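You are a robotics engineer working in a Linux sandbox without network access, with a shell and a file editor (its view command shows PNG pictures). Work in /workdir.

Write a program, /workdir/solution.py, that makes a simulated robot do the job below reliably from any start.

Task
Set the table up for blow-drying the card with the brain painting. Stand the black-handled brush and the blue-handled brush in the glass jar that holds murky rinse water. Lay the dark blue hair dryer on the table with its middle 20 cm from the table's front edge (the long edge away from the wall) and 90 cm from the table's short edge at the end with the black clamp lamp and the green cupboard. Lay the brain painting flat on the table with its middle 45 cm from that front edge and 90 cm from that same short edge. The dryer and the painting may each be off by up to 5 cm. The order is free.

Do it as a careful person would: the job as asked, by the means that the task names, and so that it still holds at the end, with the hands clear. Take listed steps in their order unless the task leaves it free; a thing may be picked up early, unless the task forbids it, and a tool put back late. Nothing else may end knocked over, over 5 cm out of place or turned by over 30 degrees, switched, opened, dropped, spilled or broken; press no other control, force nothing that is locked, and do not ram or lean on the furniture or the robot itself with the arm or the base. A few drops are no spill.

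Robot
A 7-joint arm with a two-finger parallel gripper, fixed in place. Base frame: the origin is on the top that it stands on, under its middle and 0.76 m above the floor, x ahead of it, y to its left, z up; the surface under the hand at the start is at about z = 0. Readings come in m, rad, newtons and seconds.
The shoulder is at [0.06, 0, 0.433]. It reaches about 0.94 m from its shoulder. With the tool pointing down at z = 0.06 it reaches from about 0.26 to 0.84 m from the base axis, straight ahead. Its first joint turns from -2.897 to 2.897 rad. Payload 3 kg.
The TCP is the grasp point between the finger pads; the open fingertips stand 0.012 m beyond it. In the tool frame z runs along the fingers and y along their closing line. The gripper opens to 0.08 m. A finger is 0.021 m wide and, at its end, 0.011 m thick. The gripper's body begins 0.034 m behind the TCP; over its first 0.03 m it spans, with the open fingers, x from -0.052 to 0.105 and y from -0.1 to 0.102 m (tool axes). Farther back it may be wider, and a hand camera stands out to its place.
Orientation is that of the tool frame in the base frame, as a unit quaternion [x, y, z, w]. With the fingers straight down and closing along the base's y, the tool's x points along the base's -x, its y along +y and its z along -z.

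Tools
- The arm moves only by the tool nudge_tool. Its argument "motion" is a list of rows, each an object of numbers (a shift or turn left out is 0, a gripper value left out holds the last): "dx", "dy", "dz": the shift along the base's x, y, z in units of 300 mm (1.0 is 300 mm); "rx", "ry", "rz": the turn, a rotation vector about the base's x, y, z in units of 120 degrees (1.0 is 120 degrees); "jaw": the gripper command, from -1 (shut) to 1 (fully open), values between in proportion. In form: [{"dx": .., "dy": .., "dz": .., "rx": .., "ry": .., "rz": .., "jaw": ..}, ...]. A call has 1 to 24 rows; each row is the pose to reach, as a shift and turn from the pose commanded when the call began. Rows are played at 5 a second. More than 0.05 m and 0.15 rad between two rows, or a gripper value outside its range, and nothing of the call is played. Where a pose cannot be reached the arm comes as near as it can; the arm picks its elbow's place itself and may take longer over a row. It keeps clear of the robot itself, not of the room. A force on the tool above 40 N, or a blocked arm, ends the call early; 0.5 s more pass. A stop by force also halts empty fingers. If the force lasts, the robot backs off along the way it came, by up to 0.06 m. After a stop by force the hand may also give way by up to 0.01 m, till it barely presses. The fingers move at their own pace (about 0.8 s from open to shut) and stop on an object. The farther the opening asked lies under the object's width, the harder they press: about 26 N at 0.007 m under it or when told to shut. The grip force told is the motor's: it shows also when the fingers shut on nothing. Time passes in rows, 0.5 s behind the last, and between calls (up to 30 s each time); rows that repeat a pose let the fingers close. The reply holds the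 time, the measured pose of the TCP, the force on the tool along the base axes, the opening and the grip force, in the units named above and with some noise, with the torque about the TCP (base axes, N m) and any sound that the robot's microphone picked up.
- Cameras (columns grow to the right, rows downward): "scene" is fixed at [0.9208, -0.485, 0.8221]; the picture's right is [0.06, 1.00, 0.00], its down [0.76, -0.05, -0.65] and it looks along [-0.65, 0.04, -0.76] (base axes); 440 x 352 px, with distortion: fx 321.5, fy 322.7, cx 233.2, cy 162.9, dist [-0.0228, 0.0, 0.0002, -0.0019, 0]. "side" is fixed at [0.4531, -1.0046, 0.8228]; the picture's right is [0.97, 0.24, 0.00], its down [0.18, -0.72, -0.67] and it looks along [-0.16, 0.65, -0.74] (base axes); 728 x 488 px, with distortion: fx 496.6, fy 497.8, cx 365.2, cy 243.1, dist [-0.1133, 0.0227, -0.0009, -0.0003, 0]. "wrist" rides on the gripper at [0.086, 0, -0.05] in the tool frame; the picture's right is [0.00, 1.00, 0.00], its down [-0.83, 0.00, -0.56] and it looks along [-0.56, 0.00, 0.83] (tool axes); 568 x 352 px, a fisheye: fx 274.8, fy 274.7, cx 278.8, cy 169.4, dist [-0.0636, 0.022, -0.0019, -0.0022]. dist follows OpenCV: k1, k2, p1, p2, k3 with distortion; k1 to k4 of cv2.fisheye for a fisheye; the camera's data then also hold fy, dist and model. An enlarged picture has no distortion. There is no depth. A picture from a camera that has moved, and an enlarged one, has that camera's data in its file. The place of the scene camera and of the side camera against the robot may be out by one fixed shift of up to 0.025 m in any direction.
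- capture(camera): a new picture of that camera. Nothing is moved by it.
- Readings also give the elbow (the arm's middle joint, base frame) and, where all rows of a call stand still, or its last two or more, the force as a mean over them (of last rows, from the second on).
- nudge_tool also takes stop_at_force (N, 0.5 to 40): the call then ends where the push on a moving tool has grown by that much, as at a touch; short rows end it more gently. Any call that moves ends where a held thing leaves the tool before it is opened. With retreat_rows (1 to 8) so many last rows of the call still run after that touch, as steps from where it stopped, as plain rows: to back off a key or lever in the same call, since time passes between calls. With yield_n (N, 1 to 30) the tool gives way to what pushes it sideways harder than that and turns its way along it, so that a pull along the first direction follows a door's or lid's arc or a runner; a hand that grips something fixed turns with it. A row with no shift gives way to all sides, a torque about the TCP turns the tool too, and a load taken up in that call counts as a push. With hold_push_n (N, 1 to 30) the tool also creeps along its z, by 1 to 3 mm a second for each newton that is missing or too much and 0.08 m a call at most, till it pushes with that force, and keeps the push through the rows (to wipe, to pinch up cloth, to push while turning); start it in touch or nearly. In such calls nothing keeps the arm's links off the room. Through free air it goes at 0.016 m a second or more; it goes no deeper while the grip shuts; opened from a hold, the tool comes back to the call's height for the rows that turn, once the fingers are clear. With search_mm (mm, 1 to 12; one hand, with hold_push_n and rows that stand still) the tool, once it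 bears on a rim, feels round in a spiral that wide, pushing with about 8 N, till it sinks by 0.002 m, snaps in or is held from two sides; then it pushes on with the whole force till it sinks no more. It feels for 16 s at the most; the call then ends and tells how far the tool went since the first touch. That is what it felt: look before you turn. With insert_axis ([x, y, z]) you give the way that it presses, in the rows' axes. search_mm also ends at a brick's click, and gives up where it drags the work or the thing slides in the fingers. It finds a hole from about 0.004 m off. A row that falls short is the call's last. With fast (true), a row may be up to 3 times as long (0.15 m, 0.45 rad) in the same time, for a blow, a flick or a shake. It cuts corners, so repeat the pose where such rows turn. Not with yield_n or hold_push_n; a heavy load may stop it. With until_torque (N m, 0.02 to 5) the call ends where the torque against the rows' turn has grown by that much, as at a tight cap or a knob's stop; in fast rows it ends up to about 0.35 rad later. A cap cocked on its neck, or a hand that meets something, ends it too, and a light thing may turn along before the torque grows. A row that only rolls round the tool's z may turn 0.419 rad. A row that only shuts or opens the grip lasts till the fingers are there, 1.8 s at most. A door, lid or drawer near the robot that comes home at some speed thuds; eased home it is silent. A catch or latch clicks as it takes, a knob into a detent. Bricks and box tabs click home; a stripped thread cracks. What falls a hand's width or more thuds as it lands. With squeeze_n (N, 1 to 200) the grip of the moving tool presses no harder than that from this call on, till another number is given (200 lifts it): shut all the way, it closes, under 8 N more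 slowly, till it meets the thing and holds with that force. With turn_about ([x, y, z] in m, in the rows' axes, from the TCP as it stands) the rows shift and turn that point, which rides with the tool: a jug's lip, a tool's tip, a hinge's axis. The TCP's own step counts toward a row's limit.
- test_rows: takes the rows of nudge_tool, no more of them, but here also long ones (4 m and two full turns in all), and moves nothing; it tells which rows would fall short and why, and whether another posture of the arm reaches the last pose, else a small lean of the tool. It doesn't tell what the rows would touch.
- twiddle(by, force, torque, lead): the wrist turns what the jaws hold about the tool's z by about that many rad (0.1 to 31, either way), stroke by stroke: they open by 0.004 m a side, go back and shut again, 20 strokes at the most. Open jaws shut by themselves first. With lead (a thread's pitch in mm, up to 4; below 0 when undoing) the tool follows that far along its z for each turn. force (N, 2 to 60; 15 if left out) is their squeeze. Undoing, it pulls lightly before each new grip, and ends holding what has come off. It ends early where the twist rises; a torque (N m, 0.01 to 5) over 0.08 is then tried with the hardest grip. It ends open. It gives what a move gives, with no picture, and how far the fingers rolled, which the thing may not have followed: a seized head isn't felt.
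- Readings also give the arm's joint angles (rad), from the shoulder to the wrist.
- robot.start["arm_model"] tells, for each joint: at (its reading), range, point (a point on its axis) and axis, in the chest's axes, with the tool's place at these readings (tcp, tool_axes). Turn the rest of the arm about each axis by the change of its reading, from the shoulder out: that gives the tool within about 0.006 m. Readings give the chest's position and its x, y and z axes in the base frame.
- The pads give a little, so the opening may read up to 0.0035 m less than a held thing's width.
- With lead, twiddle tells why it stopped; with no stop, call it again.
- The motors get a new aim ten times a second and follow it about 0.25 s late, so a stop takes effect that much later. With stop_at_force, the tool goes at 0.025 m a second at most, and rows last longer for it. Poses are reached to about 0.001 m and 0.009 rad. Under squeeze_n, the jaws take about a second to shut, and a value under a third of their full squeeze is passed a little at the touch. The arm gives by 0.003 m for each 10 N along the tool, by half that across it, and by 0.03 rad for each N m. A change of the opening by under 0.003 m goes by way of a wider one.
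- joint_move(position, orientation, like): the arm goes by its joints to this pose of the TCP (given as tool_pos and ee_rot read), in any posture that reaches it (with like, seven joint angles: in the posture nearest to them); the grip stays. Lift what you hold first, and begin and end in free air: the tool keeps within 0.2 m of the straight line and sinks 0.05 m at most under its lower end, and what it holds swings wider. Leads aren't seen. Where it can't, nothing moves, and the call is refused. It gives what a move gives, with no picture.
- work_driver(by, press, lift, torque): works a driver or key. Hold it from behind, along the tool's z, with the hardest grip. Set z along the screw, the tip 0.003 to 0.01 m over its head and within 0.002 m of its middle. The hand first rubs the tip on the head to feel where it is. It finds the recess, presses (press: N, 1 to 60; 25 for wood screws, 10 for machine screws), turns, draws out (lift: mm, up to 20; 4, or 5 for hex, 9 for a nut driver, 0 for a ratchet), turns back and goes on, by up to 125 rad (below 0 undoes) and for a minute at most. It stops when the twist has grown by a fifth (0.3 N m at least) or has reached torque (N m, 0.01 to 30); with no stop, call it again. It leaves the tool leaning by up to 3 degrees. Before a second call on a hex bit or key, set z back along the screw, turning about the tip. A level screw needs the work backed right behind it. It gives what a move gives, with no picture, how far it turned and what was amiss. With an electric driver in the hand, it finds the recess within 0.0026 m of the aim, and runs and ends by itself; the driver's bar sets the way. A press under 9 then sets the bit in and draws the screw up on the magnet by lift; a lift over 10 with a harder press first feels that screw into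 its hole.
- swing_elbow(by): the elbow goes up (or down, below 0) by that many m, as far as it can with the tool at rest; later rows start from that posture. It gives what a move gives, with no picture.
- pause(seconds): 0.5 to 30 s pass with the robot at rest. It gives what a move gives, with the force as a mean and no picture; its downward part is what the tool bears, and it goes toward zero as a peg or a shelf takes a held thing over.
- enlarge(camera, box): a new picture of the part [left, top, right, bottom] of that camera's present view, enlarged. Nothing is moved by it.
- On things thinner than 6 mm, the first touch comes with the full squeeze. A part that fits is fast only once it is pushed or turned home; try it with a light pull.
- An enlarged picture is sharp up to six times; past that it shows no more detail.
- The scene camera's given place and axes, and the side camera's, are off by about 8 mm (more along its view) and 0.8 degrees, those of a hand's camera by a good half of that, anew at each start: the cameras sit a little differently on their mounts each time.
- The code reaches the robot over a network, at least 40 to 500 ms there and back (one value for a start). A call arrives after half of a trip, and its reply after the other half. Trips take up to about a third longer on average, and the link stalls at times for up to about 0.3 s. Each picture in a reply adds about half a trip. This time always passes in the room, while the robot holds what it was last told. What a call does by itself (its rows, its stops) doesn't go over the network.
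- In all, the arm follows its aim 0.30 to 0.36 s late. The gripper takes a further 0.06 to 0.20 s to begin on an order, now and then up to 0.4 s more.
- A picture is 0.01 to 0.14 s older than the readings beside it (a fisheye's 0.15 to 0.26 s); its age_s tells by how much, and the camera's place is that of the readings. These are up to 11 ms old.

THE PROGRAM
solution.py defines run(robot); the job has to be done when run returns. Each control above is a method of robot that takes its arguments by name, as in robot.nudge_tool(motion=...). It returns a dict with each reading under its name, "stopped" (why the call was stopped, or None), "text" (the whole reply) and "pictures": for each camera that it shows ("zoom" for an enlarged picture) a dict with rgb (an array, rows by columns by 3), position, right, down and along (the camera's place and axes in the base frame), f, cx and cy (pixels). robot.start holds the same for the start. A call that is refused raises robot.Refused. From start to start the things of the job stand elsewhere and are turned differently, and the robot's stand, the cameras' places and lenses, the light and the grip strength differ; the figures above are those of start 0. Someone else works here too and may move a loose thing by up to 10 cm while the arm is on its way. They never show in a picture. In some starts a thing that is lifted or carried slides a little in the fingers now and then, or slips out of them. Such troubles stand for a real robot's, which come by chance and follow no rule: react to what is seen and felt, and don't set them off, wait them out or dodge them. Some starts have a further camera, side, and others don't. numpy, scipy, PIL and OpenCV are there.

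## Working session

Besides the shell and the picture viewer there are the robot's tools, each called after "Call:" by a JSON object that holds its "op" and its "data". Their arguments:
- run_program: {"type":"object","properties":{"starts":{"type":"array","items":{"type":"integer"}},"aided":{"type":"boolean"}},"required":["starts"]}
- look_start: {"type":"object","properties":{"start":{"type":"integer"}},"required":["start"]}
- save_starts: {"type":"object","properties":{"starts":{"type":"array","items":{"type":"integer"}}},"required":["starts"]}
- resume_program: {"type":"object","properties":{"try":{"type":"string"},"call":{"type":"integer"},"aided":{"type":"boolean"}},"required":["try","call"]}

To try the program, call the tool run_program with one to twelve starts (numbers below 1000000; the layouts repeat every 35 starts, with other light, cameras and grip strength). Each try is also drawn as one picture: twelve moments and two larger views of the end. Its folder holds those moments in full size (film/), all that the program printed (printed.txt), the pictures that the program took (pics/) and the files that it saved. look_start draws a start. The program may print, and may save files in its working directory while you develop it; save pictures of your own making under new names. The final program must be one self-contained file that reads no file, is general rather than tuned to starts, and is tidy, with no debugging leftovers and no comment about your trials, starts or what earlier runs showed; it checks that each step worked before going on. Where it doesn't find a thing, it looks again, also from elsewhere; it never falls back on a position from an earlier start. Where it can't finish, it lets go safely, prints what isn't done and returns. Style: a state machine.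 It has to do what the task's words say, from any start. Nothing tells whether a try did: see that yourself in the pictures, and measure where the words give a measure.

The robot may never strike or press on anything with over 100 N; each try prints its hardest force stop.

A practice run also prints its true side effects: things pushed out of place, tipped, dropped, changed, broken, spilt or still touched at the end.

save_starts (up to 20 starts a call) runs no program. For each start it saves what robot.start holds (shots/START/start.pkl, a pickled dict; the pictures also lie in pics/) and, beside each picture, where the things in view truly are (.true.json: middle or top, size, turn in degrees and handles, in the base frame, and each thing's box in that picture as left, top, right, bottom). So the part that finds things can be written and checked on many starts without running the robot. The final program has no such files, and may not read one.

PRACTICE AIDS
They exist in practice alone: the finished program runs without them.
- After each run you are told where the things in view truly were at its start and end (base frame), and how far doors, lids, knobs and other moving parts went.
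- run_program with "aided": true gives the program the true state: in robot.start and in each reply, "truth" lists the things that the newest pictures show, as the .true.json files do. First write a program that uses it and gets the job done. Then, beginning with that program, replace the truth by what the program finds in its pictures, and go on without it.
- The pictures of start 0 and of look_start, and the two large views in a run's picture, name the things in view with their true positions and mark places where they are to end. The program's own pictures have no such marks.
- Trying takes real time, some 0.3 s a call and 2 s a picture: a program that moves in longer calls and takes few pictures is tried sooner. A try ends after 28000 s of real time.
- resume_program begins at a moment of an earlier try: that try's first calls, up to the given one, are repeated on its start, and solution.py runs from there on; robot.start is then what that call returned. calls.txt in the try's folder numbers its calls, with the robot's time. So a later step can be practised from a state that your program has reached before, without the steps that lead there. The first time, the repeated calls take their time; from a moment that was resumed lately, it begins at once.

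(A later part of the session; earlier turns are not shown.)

```bash
cd /workdir; sed -n 1,460p dev/job.py
```

```text
from sight import *
# BEGIN
DOWN = np.diag([-1.0, 1.0, -1.0])
CAMERA = np.array([0.086, 0.0, -0.05])
CAMERA_TILT = np.radians(30)
PINCH = np.array([0.0, 0.0, 0.009])
OPEN, BRUSH_OPENING = 0.08, 0.026
FETCH_OPENINGS = (0.018, 0.012, 0.007)
LIMB_RADIUS = 0.07
HAND = np.array([[(-0.02, -0.103, -0.075), (0.02, 0.103, -0.034)],
                 [(-0.028, -0.1, -0.12), (0.028, 0.1, -0.075)],
                 [(-0.054, -0.03, -0.083), (-0.02, 0.03, -0.047)],
                 [(0.02, -0.014, -0.085), (0.112, 0.014, -0.051)],
                 [(-0.045, -0.045, -0.23), (0.045, 0.045, -0.12)]])
FINGER = np.array([[(-0.0105, 0.0, -0.015), (0.0105, 0.013, 0.012)],
                   [(-0.0105, 0.0, -0.034), (0.0105, 0.026, -0.015)]])
PLATE = np.array([(-0.19, -0.11, 0.07), (0.125, -0.11, 0.07), (0.125, 0.195, 0.07), (-0.19, 0.195, 0.07)])
NOTHING = np.zeros((0, 4))


class Failure(Exception):
    """A step did not work out."""


def combinations(*ranges):
    return np.array(list(itertools.product(*ranges)), float).T


def tool(yaw, tilt=0.0, flip=0.0, roll=0.0):
    """Tool rotations with the fingers tilted from straight down towards the yaw; the camera trails unless flipped."""
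    yaw, tilt, flip, roll = np.broadcast_arrays(yaw, tilt, flip, roll)
    return Rotation.from_euler("ZXY", np.stack([yaw, roll, -tilt], -1)).as_matrix() @ about_z(np.pi * flip) @ DOWN


def spheres(start, end, radius, count):
    """A row of spheres (x, y, z, radius), the form in which all obstacles are kept."""
    return np.column_stack([np.linspace(start, end, count), np.broadcast_to(radius, count)])


def placed(shape, position, rotation):
    """A shape of spheres at a pose, or at each of an array of poses."""
    centres = position[..., None, :] + shape[:, :3] @ np.swapaxes(rotation, -1, -2)
    return np.concatenate([centres, np.broadcast_to(shape[:, 3:], (*centres.shape[:-1], 1))], -1)


def gap(shapes, obstacles):
    """The least distance of each shape from the obstacles."""
    flat = shapes.reshape(-1, 4)
    distances = (cdist(flat[:, :3], obstacles[:, :3]) - obstacles[:, 3]).min(1, initial=1.0) - flat[:, 3]
    return distances.reshape(shapes.shape[:-1]).min(-1, initial=1.0)


def hand_gap(positions, rotations, boxes, obstacles):
    """The least distance of the hand's boxes from the obstacles, at each pose."""
    local = (obstacles[..., :3] - positions[..., None, :]) @ rotations
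    distances = [np.linalg.norm(local - local.clip(low, high), axis=-1) for low, high in boxes]
    return (np.min(distances, 0) - obstacles[..., 3]).min(-1)


def hand_height(positions, rotations, boxes):
    """The height of the lowest corner of the hand's boxes, at each pose."""
    return positions[:, 2] + (boxes * rotations[:, None, None, 2]).min(2).sum(2).min(1)


def hand_boxes(opening):
    finger = FINGER + [0.0, opening / 2, 0.0]
    return np.concatenate([HAND, finger, np.sort(finger * [1, -1, 1], 1)])


def pinching(spots, rotations, opening):
    """Tool positions with the fingertips on the table, on either side of a brush that lies at the spot."""
    corners = combinations((-0.008, 0.008), (-opening / 2 - 0.008, opening / 2 + 0.008), [0.013])
    height = -(rotations[..., 2, :] @ corners).min(-1, keepdims=True)
    return spots * FLAT + 0.004 * UP + (height - 0.004) / rotations[..., 2, 2:] * rotations[..., 2]


def looking_over(positions, rotations):
    """Tool positions from which the wrist camera sees the whole of a brush that is to be pinched."""
    return positions + 0.13 * UP + 0.05 * rotations[..., 0] * FLAT


class Kinematics:
    """The arm's model, for arrays of postures."""

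    def __init__(self, start):
        model = start["arm_model"]
        chest, frame = np.array(start["chest position"]), np.array(start["chest axes"])
        self.zero = np.array(model["at"])
        self.low, self.high = np.array(model["range"]).T
        self.pivots = chest + model["point"] @ frame
        self.axes = unit(model["axis"] @ frame)
        self.tcp = chest + model["tcp"] @ frame
        self.tool = Rotation.from_matrix((model["tool_axes"] @ frame).T).as_matrix()

    def forward(self, joints):
        rotation, shift = np.tile(np.eye(3), (len(joints), 1, 1)), np.zeros((len(joints), 3))
        pivots, axes = [], []
        for pivot, axis, angle in zip(self.pivots, self.axes, (joints - self.zero).T):
            pivots.append(rotation @ pivot + shift)
            axes.append(rotation @ axis)
            rotation = rotation @ Rotation.from_rotvec(angle[:, None] * axis).as_matrix()
            shift = pivots[-1] - rotation @ pivot
        return rotation @ self.tcp + shift, rotation @ self.tool, np.stack(pivots, 1), np.stack(axes, 1)

    def solve(self, positions, rotations, joints, steps=30):
        """Postures near the given ones that reach the poses, and whether they do."""
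        low, high = self.low + 0.06, self.high - 0.06
        for _ in range(steps):
            at, facing, pivots, axes = self.forward(joints)
            error = np.hstack([positions - at, 0.3 * Rotation.from_matrix(rotations @ facing.mT).as_rotvec()])
            jacobian = np.concatenate([np.cross(axes, at[:, None] - pivots), 0.3 * axes], 2)
            for _ in range(2):
                step = (jacobian @ np.linalg.solve(jacobian.mT @ jacobian + 3e-4 * np.eye(6), error[..., None]))[..., 0]
                jacobian = jacobian * ~((joints <= low) & (step < 0) | (joints >= high) & (step > 0))[..., None]
            joints = np.clip(joints + step / np.maximum(np.abs(step).max(1, keepdims=True) / 0.4, 1), low, high)
        return joints, np.linalg.norm(error, axis=1) < 0.002

    def seeds(self, positions, rotations, swing):
        """Elbow-up postures that face the poses, with the elbow swung aside."""
        azimuth = np.arctan2(*(positions - self.pivots[0]).T[1::-1])
        yaw = np.arctan2(-rotations[:, 0, 1], rotations[:, 1, 1])
        middle = (self.low[6] + self.high[6]) / 2
        return np.column_stack(np.broadcast_arrays(
            azimuth - 0.8 * swing, 0.4, swing, 1.8, 0.0, 0.8, middle + wrap(azimuth - yaw - middle)))

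    def strain(self, joints):
        """A cost for being near a joint's limit, stretched out or swung aside."""
        room = np.minimum(joints - self.low, self.high - joints)
        return 3 * (0.3 - room).clip(0).sum(1) + 2 * (0.8 - joints[:, 3]).clip(0) + 0.3 * np.abs(joints[:, 2])

    def limbs(self, joints):
        """Spheres along the forearm and the wrist."""
        at, facing, pivots, _ = self.forward(joints)
        centres = np.concatenate([np.linspace(pivots[:, 3], pivots[:, 5], 7),
                                  [pivots[:, 6], at - 0.17 * facing[:, :, 2]]]).swapaxes(0, 1)
        return np.concatenate([centres, np.full((*centres.shape[:2], 1), LIMB_RADIUS)], -1)


class Arm:
    """The robot's motions, with its latest readings."""

    def __init__(self, robot):
        self.robot = robot
        self.read(robot.start)

    def read(self, reply):
        self.position = np.array(reply["tool_pos"])
        self.rotation = Rotation.from_quat(reply["ee_rot"]).as_matrix()
        self.joints = np.array(reply["joint angles"])
        self.opening = reply["opening"]
        self.at_rest = False
        return reply.get("stopped")

    def play(self, position, rotation, step, **options):
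        """Move along a straight line; the reason if the motion was stopped."""
        shift, turn = position - self.position, Rotation.from_matrix(rotation @ self.rotation.T).as_rotvec()
        count = int(max(np.linalg.norm(shift) / step, np.linalg.norm(turn) / (4 * step))) + 1
        row = np.concatenate([shift / 0.3, turn / np.radians(120)]) / count
        for done in range(0, count, 22):
            rows = np.minimum(np.arange(1, min(count - done, 22) + 3), min(count - done, 22))[:, None] * row
            motion = [dict(zip(("dx", "dy", "dz", "rx", "ry", "rz"), values)) for values in rows.tolist()]
            stopped = self.read(self.robot.nudge_tool(motion=motion, **options))
            if stopped:
                return stopped
        return None

    def move(self, position, rotation=None, step=0.03, **options):
        stopped = self.play(position, self.rotation if rotation is None else rotation, step, **options)
        if stopped or np.linalg.norm(position - self.position) > 0.015:
            raise Failure(f"a motion ended early ({stopped or 'out of reach'})")

    def feel(self, position, force, slack, step=0.012):
        """Move gently till the position or a touch; a touch that comes early is felt for a second time."""
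        for _ in range(2):
            self.play(position, self.rotation, step, stop_at_force=force)
            if np.linalg.norm(position - self.position) < slack:
                return
        raise Failure("the hand met something on its way")

    def touch_down(self, position):
        """Set the fingertips on the table, which they should meet at the position."""
        if self.position[2] > position[2] + 0.01:
            self.feel(position + 0.007 * UP, 4, 0.004)
        self.feel(position - 0.003 * UP, 3, 0.0055, step=0.0015)

    def swing(self, position, rotation, joints):
        stopped = self.read(self.robot.joint_move(
            position=position.tolist(), orientation=Rotation.from_matrix(rotation).as_quat().tolist(), like=joints.tolist()))
        if stopped:
            raise Failure(f"a motion ended early ({stopped})")

    def grip(self, opening):
        self.read(self.robot.nudge_tool(motion=[{"jaw": 2 * opening / OPEN - 1}] * 3))

    def settle(self):
        if not self.at_rest:
            self.read(self.robot.pause(seconds=0.5))
        self.at_rest = True


class Eyes:
    """The wrist and scene cameras, corrected by their errors of pose once these are known."""

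    def __init__(self, robot, arm):
        self.robot, self.arm = robot, arm
        self.wrist_error = self.scene_error = np.zeros(6)

    def shoot(self, zoom=False):
        """A wrist picture with the hand's state."""
        self.arm.settle()
        if zoom:
            lens = self.robot.start["pictures"]["wrist"]
            box = np.tile([lens["cx"], lens["cy"]], 2) + lens["f"] * np.array([-0.55, -0.55, 0.55, 0.45])
            picture = self.robot.enlarge(camera="wrist", box=box.astype(int).tolist())["pictures"]["zoom"]
        else:
            picture = self.robot.capture(camera="wrist")["pictures"]["wrist"]
        return picture, self.arm.position, self.arm.rotation, self.arm.opening

    def develop(self, shot):
        view = View(shot[0], self.wrist_error)
        view.hide_own_hand(*shot[1:])
        return view

    def wrist(self, zoom=False):
        return self.develop(self.shoot(zoom))

    def overview(self):
        return View(self.robot.start["pictures"]["scene"], self.scene_error)

    def scene(self, centre, radius):
        """The scene camera's enlarged view of a region, without the hand."""
        self.arm.settle()
        whole = self.overview()
        pixel, half = whole.pixels(centre[None])[0], whole.lens["f"] * radius / np.linalg.norm(centre - whole.place)
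        box = np.concatenate([pixel - half, pixel + half]).clip(0, np.tile(whole.rgb.shape[1::-1], 2))
        reply = self.robot.enlarge(camera="scene", box=box.astype(int).tolist())
        view = View(reply["pictures"]["zoom"], self.scene_error)
        for low, high in HAND:
            view.hide(self.arm.position + combinations(*zip(low, high)).T @ self.arm.rotation.T)
        return view


@dataclass
class Table:
    """Its frame runs from the corner at the lamp's end along the front edge (x) and towards the wall (y)."""
    corner: np.ndarray
    yaw: float

    def point(self, local):
        return self.corner + local @ about_z(self.yaw).T

    def local(self, points):
        return (points - self.corner) @ about_z(self.yaw)


DRYER_GOAL, CARD_GOAL = np.array([0.90, 0.20, 0.0]), np.array([0.90, 0.45, 0.0])
DRYER_MIDDLE = np.array([0.0, -0.065, 0.0])
DRYER_GRIP = np.array([-0.033, 0.0, BARREL_HEIGHT])
WALL_SIDE = ((0.85, 0.1), (0.85, 0.27), (0.745, 0.49), (0.745, 0.62), (0.745, 0.75))


def brush_shape(brush, radius):
    return spheres((brush.butt, 0.0, 0.004), (brush.tip, 0.0, 0.004), radius, 12)


def dryer_shape(side):
    x = np.linspace(-0.1, 0.085, 14)
    barrel = spheres((x[0], 0, 0), (x[-1], 0, 0), np.interp(x, BARREL_X, BARREL_RADIUS) + 0.001, len(x))
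    return np.vstack([barrel, spheres(*DRYER_HANDLE, 0.02, 7)]) * [1, side, 1, 1] + [0, 0, BARREL_HEIGHT, 0]


class Scene:
    """What has been seen of the table and the things on it; None or absent where a thing has not been found."""

    def __init__(self):
        self.table = self.jar = self.dryer = self.card = self.clutter = None
        self.lying, self.standing = {}, {}

    def fixtures(self):
        """The robot's plate and column, and the lamps and things along the wall."""
        rows = [spheres(a, b, 0.03, 12) for a, b in zip(PLATE, np.roll(PLATE, 1, 0))]
        rows.append(spheres((0.06, 0.0, 0.15), (0.06, 0.0, 0.45), 0.09, 5))
        if self.table:
            rows += [spheres(*self.table.point([(0.2, *row), (1.4, *row)]), 0.1, 16) for row in WALL_SIDE]
        return np.vstack(rows)

    def jar_spheres(self):
        if not self.jar:
            return NOTHING
        rim = np.column_stack([JAR_MOUTH * heading(CIRCLE) + (JAR_HEIGHT - 0.005) * UP, np.full(len(CIRCLE), 0.005)])
        return np.vstack([rim, spheres(0 * UP, 0.07 * UP, JAR_RADIUS, 6)]) + [*self.jar.place, 0]

    def standing_spheres(self):
        return np.vstack([NOTHING, *(spheres(*ends, 0.005, 20) for ends in self.standing.values())])

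    def dryer_spheres(self):
        return placed(dryer_shape(self.dryer.side), self.dryer.place, about_z(self.dryer.yaw)) if self.dryer else NOTHING

    def flat_spheres(self, but=None):
        """The room around the card and the lying brushes."""
        rows = [placed(brush_shape(brush, 0.04), seen.place, about_z(seen.yaw))
                for brush, seen in self.lying.items() if brush is not but]
        return np.vstack([[*self.card.place, 0.07] if self.card else NOTHING, *rows])

    def obstacles(self, with_dryer=True):
        return np.vstack([self.fixtures(), self.jar_spheres(), self.standing_spheres(),
                          self.dryer_spheres() if with_dryer else NOTHING])

    def dryer_is_placed(self, tolerance):
        if not self.dryer:
            return False
        middle = self.dryer.place + about_z(self.dryer.yaw) @ (self.dryer.side * DRYER_MIDDLE)
        return np.linalg.norm(self.table.local(middle) - DRYER_GOAL) < tolerance

    def card_is_placed(self, tolerance):
        return bool(self.card) and np.linalg.norm(self.table.local(self.card.place) - CARD_GOAL) < tolerance

    def remaining(self, tolerance):
        """The parts of the job that are not seen to be done."""
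        parts = {f"the {brush.name} does not stand in the jar": brush in self.standing for brush in BRUSHES}
        parts["the hair dryer is not at its place"] = self.dryer_is_placed(tolerance)
        parts["the brain painting is not at its place"] = self.card_is_placed(tolerance)
        return [part for part, done in parts.items() if not done]


@dataclass
class Path:
    """Tool poses to pass through, the posture for the first, and the parameters that they were made from."""
    positions: np.ndarray
    rotations: np.ndarray
    joints: np.ndarray
    choice: np.ndarray


@dataclass
class Hold:
    """A brush in the fingers: how far its tip is ahead of them, and in which direction of the tool's frame."""
    brush: Brush
    ahead: float
    direction: np.ndarray

    @property
    def tip(self):
        return PINCH + self.ahead * self.direction

    def spheres(self):
        return spheres(self.tip, self.tip - self.brush.length * self.direction, 0.005, 12)


class Planner:
    """Chooses the cheapest of many candidate motions that the arm can make without touching anything."""

    def __init__(self, kinematics, arm, scene):
        self.kinematics, self.arm, self.scene = kinematics, arm, scene
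        self.random = np.random.default_rng(0)
        self.variety = 0.0

    def clearance(self, joints, opening, obstacles):
        positions, rotations, _, _ = self.kinematics.forward(joints)
        limbs = self.kinematics.limbs(joints)
        return np.min([hand_gap(positions, rotations, hand_boxes(opening), obstacles), gap(limbs, obstacles),
                       hand_height(positions, rotations, HAND) + 0.003, limbs[..., 2].min(1) - LIMB_RADIUS], 0)

    def best_path(self, choices, costs, positions, rotations, opening, obstacles, margin=0.008):
        """The positions and rotations are lists of waypoints, each with one entry per candidate."""
        positions, rotations = np.stack(positions, 1), np.stack(rotations, 1)
        costs = costs + self.variety * self.random.random(len(costs))
        order = np.argsort(costs)[:min(np.isfinite(costs).sum(), 2400)]
        best, lowest = None, np.inf
        for begin in range(0, len(order), 120):
            if costs[order[begin]] + 1 > lowest:
                break
            index, swing = combinations(order[begin:begin + 120], (0.0, -0.7, 0.7))
            index = index.astype(int)
            seeds = self.kinematics.seeds(positions[index, 0], rotations[index, 0], swing)
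            first = joints = self.kinematics.solve(positions[index, 0], rotations[index, 0], seeds)[0]
            strain = np.zeros(len(index))
            for k in range(positions.shape[1]):
                joints, reached = self.kinematics.solve(positions[index, k], rotations[index, k], joints, steps=8)
                free = reached & (self.clearance(joints, opening, obstacles) > margin)
                strain = np.maximum(strain, self.kinematics.strain(joints))
                index, first, joints, strain = index[free], first[free], joints[free], strain[free]
                if not len(index):
                    break
            else:
                total = costs[index] + strain + 0.15 * np.linalg.norm(first - self.arm.joints, axis=1)
                if total.min() < lowest:
                    lowest, pick = total.min(), index[total.argmin()]
                    best = Path(positions[pick], rotations[pick], first[total.argmin()], choices[:, pick])
        return best

    def route(self, goal, load):
        """Postures from the present one to the goal, in a line that bulges away from obstacles if it has to."""
        line = np.linspace(self.arm.joints, goal, 17)
        positions, rotations, _, _ = self.kinematics.forward(line)
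        bulge = np.sqrt(np.sin(np.linspace(0, np.pi, len(line))))[:, None]
        detours = combinations((0, -0.08, 0.08, -0.16, 0.16), (0, -0.08, 0.08, -0.16, 0.16), (0, 0.06, 0.12, 0.2, -0.06)).T
        obstacles = self.scene.obstacles()
        best, widest = None, 0.005
        for detour in sorted(detours, key=np.linalg.norm):
            joints = self.kinematics.solve(positions + bulge * detour, rotations, line, steps=8)[0] if detour.any() else line
            at, facing, _, _ = self.kinematics.forward(joints)
            carried = placed(load, at, facing)
            room = np.min([self.clearance(joints, self.arm.opening, obstacles), gap(carried, obstacles),
                           hand_height(at, facing, hand_boxes(OPEN)) - 0.06,
                           carried[..., 2].min(1, initial=1.0) - 0.05], 0)
            if len(load):
                room = np.minimum(room, self.scene.table.local(carried[..., :3].mean(1))[:, 1] + 0.02)
            if room[1:-1].min() > widest:
                widest = room[1:-1].min()
                stride = int(np.clip(14 / (np.abs(goal - line[0]).max() + 0.01), 2, 4 if detour.any() else 16))
                best = joints[stride:-1:stride]
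            if best is not None and widest > min(0.04, room[0], room[-1]) - 0.005:
                break
        if best is None:
            raise Failure("there is no free way for the arm")
        return best

    def viewpoint(self, spot, distance, yaws, slant):
        """A pose from which the wrist camera looks at the spot, about that far off the vertical."""
        yaw, off = choices = combinations(yaws, np.radians([0, -15, 15, -30, 30]))
        sight = heading(yaw) * np.sin(slant + off)[:, None] - UP * np.cos(slant + off)[:, None]
        rotations = tool(yaw, slant + off - CAMERA_TILT)
        positions = spot - distance * sight - rotations @ CAMERA
        return self.best_path(choices, 4 * np.abs(off), [positions], [rotations], OPEN, self.scene.obstacles(), 0.04)

    def clutter_at(self, spots, yaws, offsets):
        """How much of the cord, or of anything as dark, lies where fingertips at these offsets would land."""
        pads = combinations((-0.012, 0.0, 0.012), np.outer(offsets, (-1, 1)).ravel())
        return self.scene.clutter.under(np.column_stack([spots[:, :2], yaws]), *pads).mean(1)

    def brush_grasp(self, brush, with_dryer=True):
        """A pen grip near the butt, so that the bristles can reach the bottom of the jar."""
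        seen = self.scene.lying[brush]
        flip, tilt, skew, reach = choices = combinations(
            (0, 1), np.radians([10, 18, 0]), np.radians([0, -15, 15]), (0.036, 0.045, 0.056, 0.07))
        rotations = tool(seen.yaw + skew, tilt, flip)
        spots = seen.place + (brush.butt + reach)[:, None] * heading(seen.yaw)
        grasps = pinching(spots, rotations, BRUSH_OPENING)
        costs = (6 * np.abs(tilt - np.radians(8)) + 4 * np.abs(skew) + 40 * np.abs(reach - 0.25 * brush.length)
                 + 10 * self.clutter_at(spots, seen.yaw + skew, (0.01, 0.018, 0.026)))
        positions = [looking_over(grasps, rotations), *(grasps + rise * UP for rise in (0.13, 0.08, 0.04, 0.0))]
        return self.best_path(choices, costs, positions, [rotations] * 5, BRUSH_OPENING, self.scene.obstacles(with_dryer))

    def brush_fetch(self, brush):
        """Pinch the thick of the handle and draw the brush to where a pen grip, the path's last pose, can take it."""
        scene, seen = self.scene, self.scene.lying[brush]
        way, distance = combinations(CIRCLE[::2], (0.05, 0.09, 0.13, 0.17))
        shifts = distance[:, None] * heading(way)
        swept = placed(brush_shape(brush, 0.01), seen.place + np.linspace(0, shifts, 6, axis=1), about_z(seen.yaw))
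        room = gap(swept, np.vstack([scene.obstacles(), scene.flat_spheres(but=brush)]))
        across = scene.table.local(swept[:, -1, :, :3])[..., 1]
        free = (room[:, 1:].min(1) > np.minimum(0.0, room[:, 0])) & (across.min(1) > 0.03) & (across.max(1) < 0.55)
        pens = seen.place + (brush.butt + 0.045) * heading(seen.yaw) + shifts
        shift_costs = (6 * distance + 40 * (np.linalg.norm(pens - self.kinematics.pivots[0], axis=1) - 0.84).clip(0)
                       + 10 * scene.clutter.under(swept[:, 2:, :, :3].reshape(-1, 3), 0.0, np.zeros(1)).reshape(len(way), -1).mean(1))
        shift, flip, tilt, roll, along = choices = combinations(
            np.argsort(np.where(free, shift_costs, np.inf))[:min(8, free.sum())], (0, 1),
            np.radians([0, -10, 10, -20, 20]), np.radians([0, -10, 10, -14, 14, -18, 18]), (0.0, -0.015, 0.03)).reshape(5, -1)
        if not len(shift):
```

```bash
cd /workdir; sed -n 460,910p dev/job.py
```

```text
        if not len(shift):
            return None
        shift = shift.astype(int)
        rotations, pen = tool(seen.yaw, tilt, flip, roll), tool(seen.yaw, 0.0, flip)
        spots = seen.place + along[:, None] * heading(seen.yaw)
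        grasps = pinching(spots, rotations, FETCH_OPENINGS[0])
        costs = (shift_costs[shift] + 2 * np.abs(tilt) + 5 * np.abs(roll) + 30 * np.abs(along)
                 + 10 * self.clutter_at(spots, np.full(len(spots), seen.yaw), (0.01, 0.02)))
        positions = [looking_over(grasps, rotations), grasps + 0.13 * UP, *np.linspace(grasps, grasps + shifts[shift], 3),
                     grasps + shifts[shift] + 0.13 * UP, pinching(pens[shift], pen, BRUSH_OPENING)]
        return self.best_path(choices, costs, positions, [rotations] * 6 + [pen], BRUSH_OPENING, scene.obstacles())

    def insertion(self, hold, camera):
        """Above the jar, down into it and away, with the held brush side-on to the scene camera and in its sight."""
        scene, jar = self.scene, self.scene.jar.place
        yaw, lean, aside, depth = choices = combinations(
            CIRCLE, np.radians([15, 5, 25]), (0.0, -0.013, 0.013), (0.018, 0.035, 0.05))
        rotations = tool(yaw, np.arcsin(hold.direction[2]) + lean - np.pi / 2, hold.direction[0] > 0)
        above = jar + aside[:, None] * heading(yaw + np.pi / 2) + 0.135 * UP - rotations @ hold.tip
        inside = above + 0.045 * np.tan(lean)[:, None] * heading(yaw) + (depth - 0.135)[:, None] * UP
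        away = inside - 0.09 * rotations[:, :, 2]
        crowding = np.min([gap(placed(hold.spheres(), position, rotations), scene.standing_spheres())
                           for position in np.linspace(above, inside, 6)], 0)
        sight = np.vstack([spheres(spot, spot + 0.3 * unit(camera - spot), 0.0, 12)
                           for spot in jar + np.outer((0.1, 0.17), UP)])
        side_on = np.abs(heading(yaw + np.pi / 2) @ unit((camera - jar) * FLAT))
        others = [scene.table.point(DRYER_GOAL), *(seen.place for seen in (scene.dryer, *scene.lying.values()) if seen)]
        overhang = cdist(jar - 0.07 * heading(yaw), others).min(1)
        costs = (3 * np.abs(lean - np.radians(15)) + 20 * np.abs(aside) + 40 * depth + 2 * ramp(crowding, 0.004, -0.006)
                 + 3 * ramp(hand_gap(above, rotations, HAND, sight), 0.035, 0.0) + 2 * ramp(side_on, 0.75, 0.2)
                 + ramp(overhang, 0.25, 0.1))
        return self.best_path(choices, costs, [above, (above + inside) / 2, inside, away], [rotations] * 4,
                              BRUSH_OPENING, scene.obstacles())

    def dryer_grasps(self):
        """Grips on the barrel's waist, as deep as the palm allows: their costs, positions and rotations."""
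        seen = self.scene.dryer
        flip, tilt, roll = combinations((0, 1), np.radians([15, 8, 0]), np.radians([0, -12, 12, -24, 24, -34, 34]))
        rotations = tool(seen.yaw, tilt, flip, roll)
        waist = np.tile(seen.place + about_z(seen.yaw) @ DRYER_GRIP, (len(flip), 1))
        back = 0.001 - hand_gap(waist, rotations, HAND, self.scene.dryer_spheres())
        positions = waist - back[:, None] * rotations[:, :, 2]
        fit = (back < 0.007) & (hand_height(positions, rotations, hand_boxes(OPEN)) > 0.003)
        return (3 * np.abs(roll) - tilt)[fit], positions[fit], rotations[fit]

    def dryer_carries(self, hindered):
        """Ways to carry the dryer to its goal, or else aside from the grasps it hinders: costs, and poses along each."""
        scene, table, seen = self.scene, self.scene.table, self.scene.dryer
        shape = dryer_shape(seen.side)
        spots = [DRYER_GOAL]
        if hindered:
            spots += list(combinations(np.arange(0.6, 1.11, 0.07), np.arange(0.12, 0.45, 0.07), [0.0]).T)
        spot, handle, lift = combinations(range(len(spots)), np.radians(np.arange(-180, 46, 15)), (0.05, 0.13, 0.22))
        turn = handle - wrap(seen.yaw - table.yaw - seen.side * np.radians(81))
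        end = table.point(np.array(spots)[spot.astype(int)]) - about_z(seen.yaw + turn) @ (seen.side * DRYER_MIDDLE)
        start, end = seen.place + about_z(seen.yaw) @ DRYER_GRIP * FLAT, end + about_z(seen.yaw + turn) @ DRYER_GRIP * FLAT
        share = np.array([0.0, *np.linspace(0, 1, 7), 1.0])
        turns = share * turn[:, None]
        places = (start + share[:, None] * (end - start)[:, None] - about_z(seen.yaw + turns) @ DRYER_GRIP * FLAT
                  + np.outer(lift, [0, *[1] * 7, 0])[..., None] * UP)
        bodies = placed(shape, places, about_z(seen.yaw + turns))
        across = table.local(bodies[:, -1, :, :3])[..., 1]
        room = gap(bodies, np.vstack([scene.jar_spheres(), scene.standing_spheres()]))
        free = (room[:, 1:].min(1) > np.minimum(0.03, room[:, 0] - 0.005)) & (across.min(1) > 0.05) & (across.max(1) < 0.5)
        free &= gap(bodies[:, -1], scene.flat_spheres()) > 0
        for grasp in hindered:
            free &= hand_gap(grasp.positions[-1], grasp.rotations[-1], hand_boxes(OPEN), bodies[:, -1]) > 0.04
        costs = (1.2 * (np.abs(handle) - 0.4).clip(0) + 0.3 * np.abs(turn) + 25 * lift + 4 * (spot > 0)
                 + 3 * np.linalg.norm(end - start, axis=1))
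        return costs[free], places[free], turns[free]

    def dryer_move(self, hindered):
        """Down to the grip, up, across, down and away."""
        grasp_costs, grasps, grasp_rotations = self.dryer_grasps()
        carry_costs, places, turns = self.dryer_carries(hindered)
        if not len(grasp_costs) or not len(carry_costs):
            return None
        grasp, carry = choices = combinations(range(len(grasp_costs)), np.argsort(carry_costs)[:150]).astype(int)
        rotations = list((about_z(turns[carry]) @ grasp_rotations[grasp, None]).swapaxes(0, 1))
        offsets = about_z(turns[carry]) @ (grasps[grasp] - self.scene.dryer.place)[:, None, :, None]
        positions = list((places[carry] + offsets[..., 0]).swapaxes(0, 1))
        hover, away = (positions[k] - 0.16 * rotations[k][:, :, 2] for k in (0, -1))
        return self.best_path(choices, grasp_costs[grasp] + carry_costs[carry], [hover, *positions, away],
                              [rotations[0], *rotations, rotations[-1]], OPEN, self.scene.obstacles(with_dryer=False))

    def card_slide(self):
        """Down onto two opposite corners of the card, across to its goal and up."""
        seen = self.scene.card
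        corner, off = choices = combinations(np.radians([45, 135, 225, 315]), np.radians([0, -12, 12]))
        yaw = seen.yaw + corner + off
        start, end = (np.tile(place + 0.014 * UP, (len(yaw), 1)) for place in (seen.place, self.scene.table.point(CARD_GOAL)))
        costs = 5 * np.abs(off) + 10 * self.clutter_at(start, yaw, (0.042, 0.05))
        positions = [start + 0.14 * UP, *np.linspace(start, end, 4), end + 0.14 * UP]
        return self.best_path(choices, costs, positions, [tool(yaw)] * 6, OPEN, self.scene.obstacles())


class State(Enum):
    FIND_TABLE = auto()
    SURVEY = auto()
    CHOOSE = auto()
    FETCH_BRUSH = auto()
    GRASP_BRUSH = auto()
    STAND_BRUSH = auto()
    GRASP_DRYER = auto()
    LAY_DRYER = auto()
    SLIDE_CARD = auto()
    RECOVER = auto()
    FINISH = auto()


TABLE_VIEWS = ((0.52, -0.14, 0), (0.52, -0.32, 90), (0.3, -0.4, -90), (0.1, -0.42, -135), (-0.05, -0.42, -90))
SURVEY_SPOTS = (((0.53, 0.15), (0.8, 0.12), (1.05, 0.2), (0.9, 0.46), (0.62, 0.45)),
                ((0.36, 0.12), (0.67, 0.2), (0.93, 0.12), (1.15, 0.4), (0.86, 0.34), (0.76, 0.56), (0.48, 0.4)))
TOLERANCE, LAST_TOLERANCE = 0.025, 0.045
MOST_FAILURES, MOST_CHOICES, MOST_IDLE_SURVEYS = 12, 40, 3


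class Job:
    """One method for each state; each returns the next state or raises Failure."""

    def __init__(self, robot):
        self.robot = robot
        self.arm = Arm(robot)
        self.eyes = Eyes(robot, self.arm)
        self.scene = Scene()
        self.planner = Planner(Kinematics(robot.start), self.arm, self.scene)
        self.direction = self.path = self.brush = self.hold = None
        self.table_shots = []
        self.carrying_dryer = False
        self.failures = self.choices = self.idle_surveys = 0

    def travel(self, path):
        """Go through free air to the start of a path."""
        if path is None:
            raise Failure("the arm finds no pose for the next step")
        postures = self.planner.route(path.joints, self.hold.spheres() if self.hold else NOTHING)
        if len(postures):
            for position, rotation, joints in zip(*self.planner.kinematics.forward(postures)[:2], postures):
                self.arm.swing(position, rotation, joints)
        self.arm.swing(path.positions[0], path.rotations[0], path.joints)

    def face(self, spot, distance=0.37, yaws=CIRCLE, slant=0.0):
        """Point the wrist camera at a spot; False if it cannot be."""
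        path = self.planner.viewpoint(spot, distance, yaws, slant)
        if path:
            self.travel(path)
        return bool(path)

    def look_for(self, find, near):
        """Look down on a place and find a thing around it."""
        return find([self.eyes.wrist(), self.eyes.wrist(zoom=True)], (near, 0.0, 0.28, 0.28)) if self.face(near) else None

    def hover(self, known, find, slack, symmetry=1):
        """Look at a thing from the start of its path and trim the path to it; False if it has been moved."""
        def turn(seen):
            return wrap(symmetry * (seen.yaw - known.yaw)) / symmetry

        def unmoved(seen):
            return seen and np.linalg.norm(seen.place - known.place) < slack and abs(turn(seen)) < 0.12

        self.travel(self.path)
        seen = find([self.eyes.wrist()], (known.place, 0.0, 0.24, 0.24))
        if not unmoved(seen):
            seen = self.look_for(find, known.place)
            if not seen:
                raise Failure("a thing is no longer where it was seen")
            if not unmoved(seen):
                known.place, known.yaw, known.side = seen.place, seen.yaw, seen.side
                return False
            self.travel(self.path)
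        self.path.positions = seen.place + (self.path.positions - known.place) @ about_z(turn(seen)).T
        self.path.rotations = about_z(turn(seen)) @ self.path.rotations
        known.place, known.yaw = seen.place, seen.yaw
        self.idle_surveys = 0
        return True

    def inspect_jar(self):
        """Look at the jar from two sides to see which brushes stand in it."""
        scene, views, yaws = self.scene, [], CIRCLE
        for _ in range(2):
            if not self.face(scene.jar.place + 0.1 * UP, 0.3, yaws, np.radians(20)):
                raise Failure("the jar cannot be looked at")
            views.append(self.eyes.wrist(zoom=True))
            yaws = np.arctan2(*(scene.jar.place - views[0].place)[1::-1]) + np.radians(np.arange(75, 286, 15))
        scene.jar = find_jar(views, (scene.jar.place, 0.0, 0.16, 0.16)) or scene.jar
        found = {brush: find_standing(views, scene.jar.place, brush) for brush in BRUSHES}
        scene.standing = {brush: ends for brush, ends in found.items() if ends is not None}

    def head_for_table(self):
        """Find roughly where the table runs, and bring the hand over it, away from the lamps."""
        pictures = self.robot.start["pictures"]
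        self.direction = table_direction([View(pictures["scene"]), View(pictures["wrist"])])
        if self.direction is None:
            self.arm.move(self.arm.position, about_z(np.radians(50)) @ self.arm.rotation)
            self.direction = table_direction([View(pictures["scene"]), self.eyes.wrist()])
        if self.direction is None:
            raise Failure("the hair dryer is not in sight")
        radius = np.linalg.norm(self.arm.position * FLAT)
        if wrap(np.arctan2(*self.arm.position[1::-1]) - self.direction) > np.radians(-10):
            self.arm.move(radius * heading(self.direction - np.radians(10)) + self.arm.position[2] * UP)

    def find_table(self):
        """Calibrate the cameras on the table's stains, and find its front edge and the short edge by the robot."""
        if self.direction is None:
            self.head_for_table()
        ahead = about_z(self.direction)
        for x, y, yaw in TABLE_VIEWS:
            spot = ahead @ [x, y, 0] + min(self.failures, 2) * self.planner.random.uniform(-0.04, 0.04, 3) * FLAT
            if self.face(spot, 0.45, self.direction + np.radians([yaw, yaw - 15, yaw + 15])):
                self.table_shots.append(self.eyes.shoot())
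        self.eyes.wrist_error = np.zeros(6)
        error = camera_error([self.eyes.develop(shot) for shot in self.table_shots], ahead @ [0.4, -0.2, 0])
        if error is None:
            raise Failure("the wrist camera's views of the table do not agree")
        self.eyes.wrist_error = error
        views = [self.eyes.develop(shot) for shot in self.table_shots]
        front = find_edge(views, (ahead @ [0.35, -0.42, 0], self.direction, 0.35, 0.25), np.radians(span(25, 0.5)))
        if not front:
            raise Failure("the table's front edge is not in sight")
        along, across = heading(front.yaw), heading(front.yaw + np.pi / 2)
        foot = (front.place @ across) * across
        for back, inward, yaw in ((0.15, 0.05, 180), (0.1, 0.1, 135)):
            if self.face(foot - back * along + inward * across, 0.42, front.yaw + np.radians([yaw, yaw + 20]), 0.3):
                views.append(self.eyes.wrist())
        short = find_edge(views, (foot - 0.25 * along + 0.1 * across, front.yaw - np.pi / 2, 0.09, 0.3), np.zeros(1))
        if not short:
            raise Failure("the table's short edge is not in sight")
        self.scene.table = Table(foot + (short.place @ along) * along, front.yaw)
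        error = camera_error([self.eyes.overview()], self.scene.table.point([0.7, 0.25, 0]), views)
        if error is not None:
            self.eyes.scene_error = error
        return State.SURVEY

    def survey(self):
        """Look the table over and find everything anew; repeated surveys look from other places."""
        scene, wide, close = self.scene, [], []
        for spot in SURVEY_SPOTS[self.idle_surveys % 2]:
            if self.face(scene.table.point([*spot, 0])):
                wide.append(self.eyes.wrist())
                close.append(self.eyes.wrist(zoom=True))
        area = (scene.table.point([0.78, 0.35, 0]), scene.table.yaw, 0.52, 0.37)
        scene.dryer, scene.card, scene.jar = (find(wide + close, area) for find in (find_dryer, find_card, find_jar))
        if scene.jar:
            self.inspect_jar()
        for view in close:
            view.hide_spheres(np.vstack([scene.dryer_spheres(), scene.standing_spheres()]))
        scene.clutter = Chart(area, 0.004, 0.002).paint(close, lacquer)
        before_palette = (scene.table.point([0.78, 0.3, 0]), scene.table.yaw, 0.52, 0.33)
        found = {brush: find_brush(close, before_palette, brush) for brush in BRUSHES if brush not in scene.standing}
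        scene.lying = {brush: seen for brush, seen in found.items() if seen}
        self.idle_surveys += 1
        return State.CHOOSE

    def choose(self):
        """The brushes come first, as the dryer might cover them; the card comes last, as the cord might drag it."""
        scene, planner = self.scene, self.planner
        self.choices += 1
        if not scene.remaining(TOLERANCE):
            return State.FINISH if self.idle_surveys else State.SURVEY
        if self.choices > MOST_CHOICES:
            return State.FINISH
        if not (scene.jar and scene.dryer) and self.idle_surveys < 2:
            return State.SURVEY
        for plan, state in ((planner.brush_grasp, State.GRASP_BRUSH), (planner.brush_fetch, State.FETCH_BRUSH)):
            for self.brush in scene.lying if scene.jar else ():
                self.path = plan(self.brush)
                if self.path:
                    return state
        if len(scene.lying) + len(scene.standing) < len(BRUSHES) and self.idle_surveys < 2:
            return State.SURVEY
        hindered = list(filter(None, (planner.brush_grasp(brush, with_dryer=False) for brush in scene.lying if scene.jar)))
        if scene.dryer and (hindered or not scene.dryer_is_placed(TOLERANCE)):
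            self.path = planner.dryer_move(hindered)
            if self.path:
                return State.GRASP_DRYER
        if scene.card and not scene.card_is_placed(TOLERANCE):
            self.path = planner.card_slide()
            if self.path:
                return State.SLIDE_CARD
        return State.SURVEY if self.idle_surveys < MOST_IDLE_SURVEYS else State.FINISH

    def fetch_brush(self):
        """A leaning grip cannot take the brush, but it can cage it and draw it along the table."""
        arm, path, seen, find = self.arm, self.path, self.scene.lying[self.brush], partial(find_brush, brush=self.brush)
        if not self.hover(seen, find, 0.01):
            return State.CHOOSE
        _, _, _, roll, along = path.choice
        arm.move(path.positions[1], path.rotations[1])
        for opening in FETCH_OPENINGS:
            arm.grip(opening)
            arm.touch_down(pinching(seen.place + along * heading(seen.yaw), arm.rotation, opening))
        if abs(roll) < np.radians(15):
            arm.grip(0.003)
        shift = path.positions[4] - path.positions[2]
        arm.move(arm.position + shift + 0.0005 * UP, step=0.008)
        arm.grip(FETCH_OPENINGS[1])
        arm.move(path.positions[5], step=0.015)
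        arm.grip(OPEN)
        fetched = self.look_for(find, seen.place + shift)
        if not fetched or np.linalg.norm(fetched.place - seen.place) < 0.015:
            raise Failure(f"the {self.brush.name} has not come along")
        self.scene.lying[self.brush] = fetched
        return State.CHOOSE

    def grasp_brush(self):
        arm, brush, path, seen = self.arm, self.brush, self.path, self.scene.lying[self.brush]
        if not self.hover(seen, partial(find_brush, brush=brush), 0.01):
            return State.CHOOSE
        arm.move(path.positions[1], path.rotations[1])
        arm.grip(BRUSH_OPENING)
        arm.touch_down(path.positions[-1])
        arm.grip(0.0)
        if not 0.0015 < arm.opening < 0.009:
            raise Failure(f"the fingers have not closed on the {brush.name}")
        _, _, skew, reach = path.choice
        self.hold = Hold(brush, brush.length - reach, heading(seen.yaw + skew) @ arm.rotation)
        del self.scene.lying[brush]
        arm.move(path.positions[1], step=0.02)
        return State.STAND_BRUSH

    def watch_jar(self):
        """The scene camera's view of the jar and the hand, and where the jar is in it if it has been moved."""
        known = self.scene.jar.place
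        view = self.eyes.scene(known + (self.arm.position[2] / 2) * UP, 0.2)
        seen = find_jar([view], (known, 0.0, 0.16, 0.16), doubt=0.35)
        return view, seen if seen and np.linalg.norm(seen.place - known) > 0.008 else None

    def lined_up(self):
        """Check that the jar and the held brush are as planned; note it where they are not."""
        arm, hold, scene = self.arm, self.hold, self.scene
        view, moved = self.watch_jar()
        if moved:
            scene.standing = {brush: ends + moved.place - scene.jar.place for brush, ends in scene.standing.items()}
            scene.jar = moved
        axes = np.array([hold.direction, np.cross([0.0, 1.0, 0.0], hold.direction)])
        swing = find_held(view, arm.position + arm.rotation @ PINCH, axes @ arm.rotation.T,
                          hold.ahead - hold.brush.tip + FERRULE[0])
        swung = swing is not None and abs(swing) > 0.06
        if swung:
            hold.direction = heading(swing)[:2] @ axes
        return not (moved or swung)

    def stand_brush(self):
        arm, brush = self.arm, self.brush
        for tries_left in reversed(range(5)):
            path = self.planner.insertion(self.hold, self.eyes.overview().place)
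            self.travel(path)
            if arm.opening < 0.0015:
                raise Failure(f"the {brush.name} has slipped out")
            if self.lined_up():
                arm.feel(path.positions[2], 3, 0.02)
                if not (tries_left and self.watch_jar()[1]):
                    break
                arm.move(path.positions[0], step=0.015)
        else:
            raise Failure(f"the {brush.name} cannot be lined up with the jar")
        arm.grip(BRUSH_OPENING)
        self.hold = None
        arm.move(path.positions[3], step=0.015)
        arm.move(arm.position + 0.05 * UP)
        arm.grip(OPEN)
        self.inspect_jar()
        if brush not in self.scene.standing:
            raise Failure(f"the {brush.name} is not seen standing in the jar")
        return State.CHOOSE

    def grasp_dryer(self):
        arm, path = self.arm, self.path
        if not self.hover(self.scene.dryer, find_dryer, 0.012):
            return State.CHOOSE
        arm.move(path.positions[0], path.rotations[0])
        arm.feel(path.positions[1], 5, 0.008)
        arm.grip(0.0)
        if not 0.05 < arm.opening < 0.07:
            raise Failure("the fingers have not closed on the dryer's waist")
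        self.carrying_dryer = True
        arm.move(path.positions[2], step=0.012)
        return State.LAY_DRYER

    def lay_dryer(self):
        arm, path = self.arm, self.path
        for position, rotation in zip(path.positions[4:-2:2], path.rotations[4:-2:2]):
            arm.move(position, rotation, step=0.02)
        self.set_dryer_down()
        arm.move(path.positions[-1])
        self.scene.dryer = self.look_for(find_dryer, arm.position * FLAT)
        if not self.scene.dryer:
            raise Failure("the dryer is not seen where it was laid")
        return State.CHOOSE

    def set_dryer_down(self):
        self.arm.feel(self.arm.position * FLAT + (self.path.positions[1, 2] - 0.003) * UP, 7, 0.04)
        self.arm.grip(OPEN)
        self.carrying_dryer = False

    def slide_card(self):
        arm, path, goal = self.arm, self.path, self.scene.table.point(CARD_GOAL)
        if not self.hover(self.scene.card, find_card, 0.012, symmetry=4):
            return State.CHOOSE
        arm.move(path.positions[0], path.rotations[0])
        arm.touch_down(path.positions[1])
        arm.move(goal + arm.position[2] * UP, step=0.008, hold_push_n=5)
        arm.move(arm.position + 0.14 * UP)
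        self.scene.card = find_card([self.eyes.wrist()], (goal, 0.0, 0.24, 0.24))
        if not self.scene.card_is_placed(TOLERANCE):
            raise Failure("the card has not come along to its place")
        return State.CHOOSE

    def let_go(self):
        """Set down what the hand holds, and lift the open hand clear."""
        arm = self.arm
        try:
            if self.carrying_dryer and arm.opening > 0.02:
                self.set_dryer_down()
            elif self.hold and arm.opening > 0.0015:
                self.travel(self.path)
                arm.move(self.path.positions[1])
                arm.feel(self.path.positions[-1], 4, 0.02)
        finally:
            self.hold, self.carrying_dryer = None, False
            arm.grip(BRUSH_OPENING if arm.opening < BRUSH_OPENING + 0.005 else OPEN)
            if arm.position[2] < 0.2:
                arm.play(arm.position - 0.08 * arm.rotation[:, 2], arm.rotation, 0.015)
                arm.play(arm.position * FLAT + 0.26 * UP, arm.rotation, 0.02)
            arm.grip(OPEN)

    def recover(self):
        self.let_go()
        if self.failures >= MOST_FAILURES:
            return State.FINISH
        return State.SURVEY if self.scene.table else State.FIND_TABLE

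    def step(self, state):
        try:
            return getattr(self, state.name.lower())()
        except (Failure, self.robot.Refused) as failure:
            print(f"{state.name}: {failure}")
            self.failures += 1
            self.planner.variety = min(0.4 * self.failures, 1.5)
            return State.RECOVER if self.failures <= MOST_FAILURES + 1 else State.FINISH


def run(robot):
    job = Job(robot)
    state = State.FIND_TABLE
    while state is not State.FINISH:
        state = job.step(state)
    remaining = job.scene.remaining(LAST_TOLERANCE)
    print("Not done: " + "; ".join(remaining) if remaining else "Done.")
```

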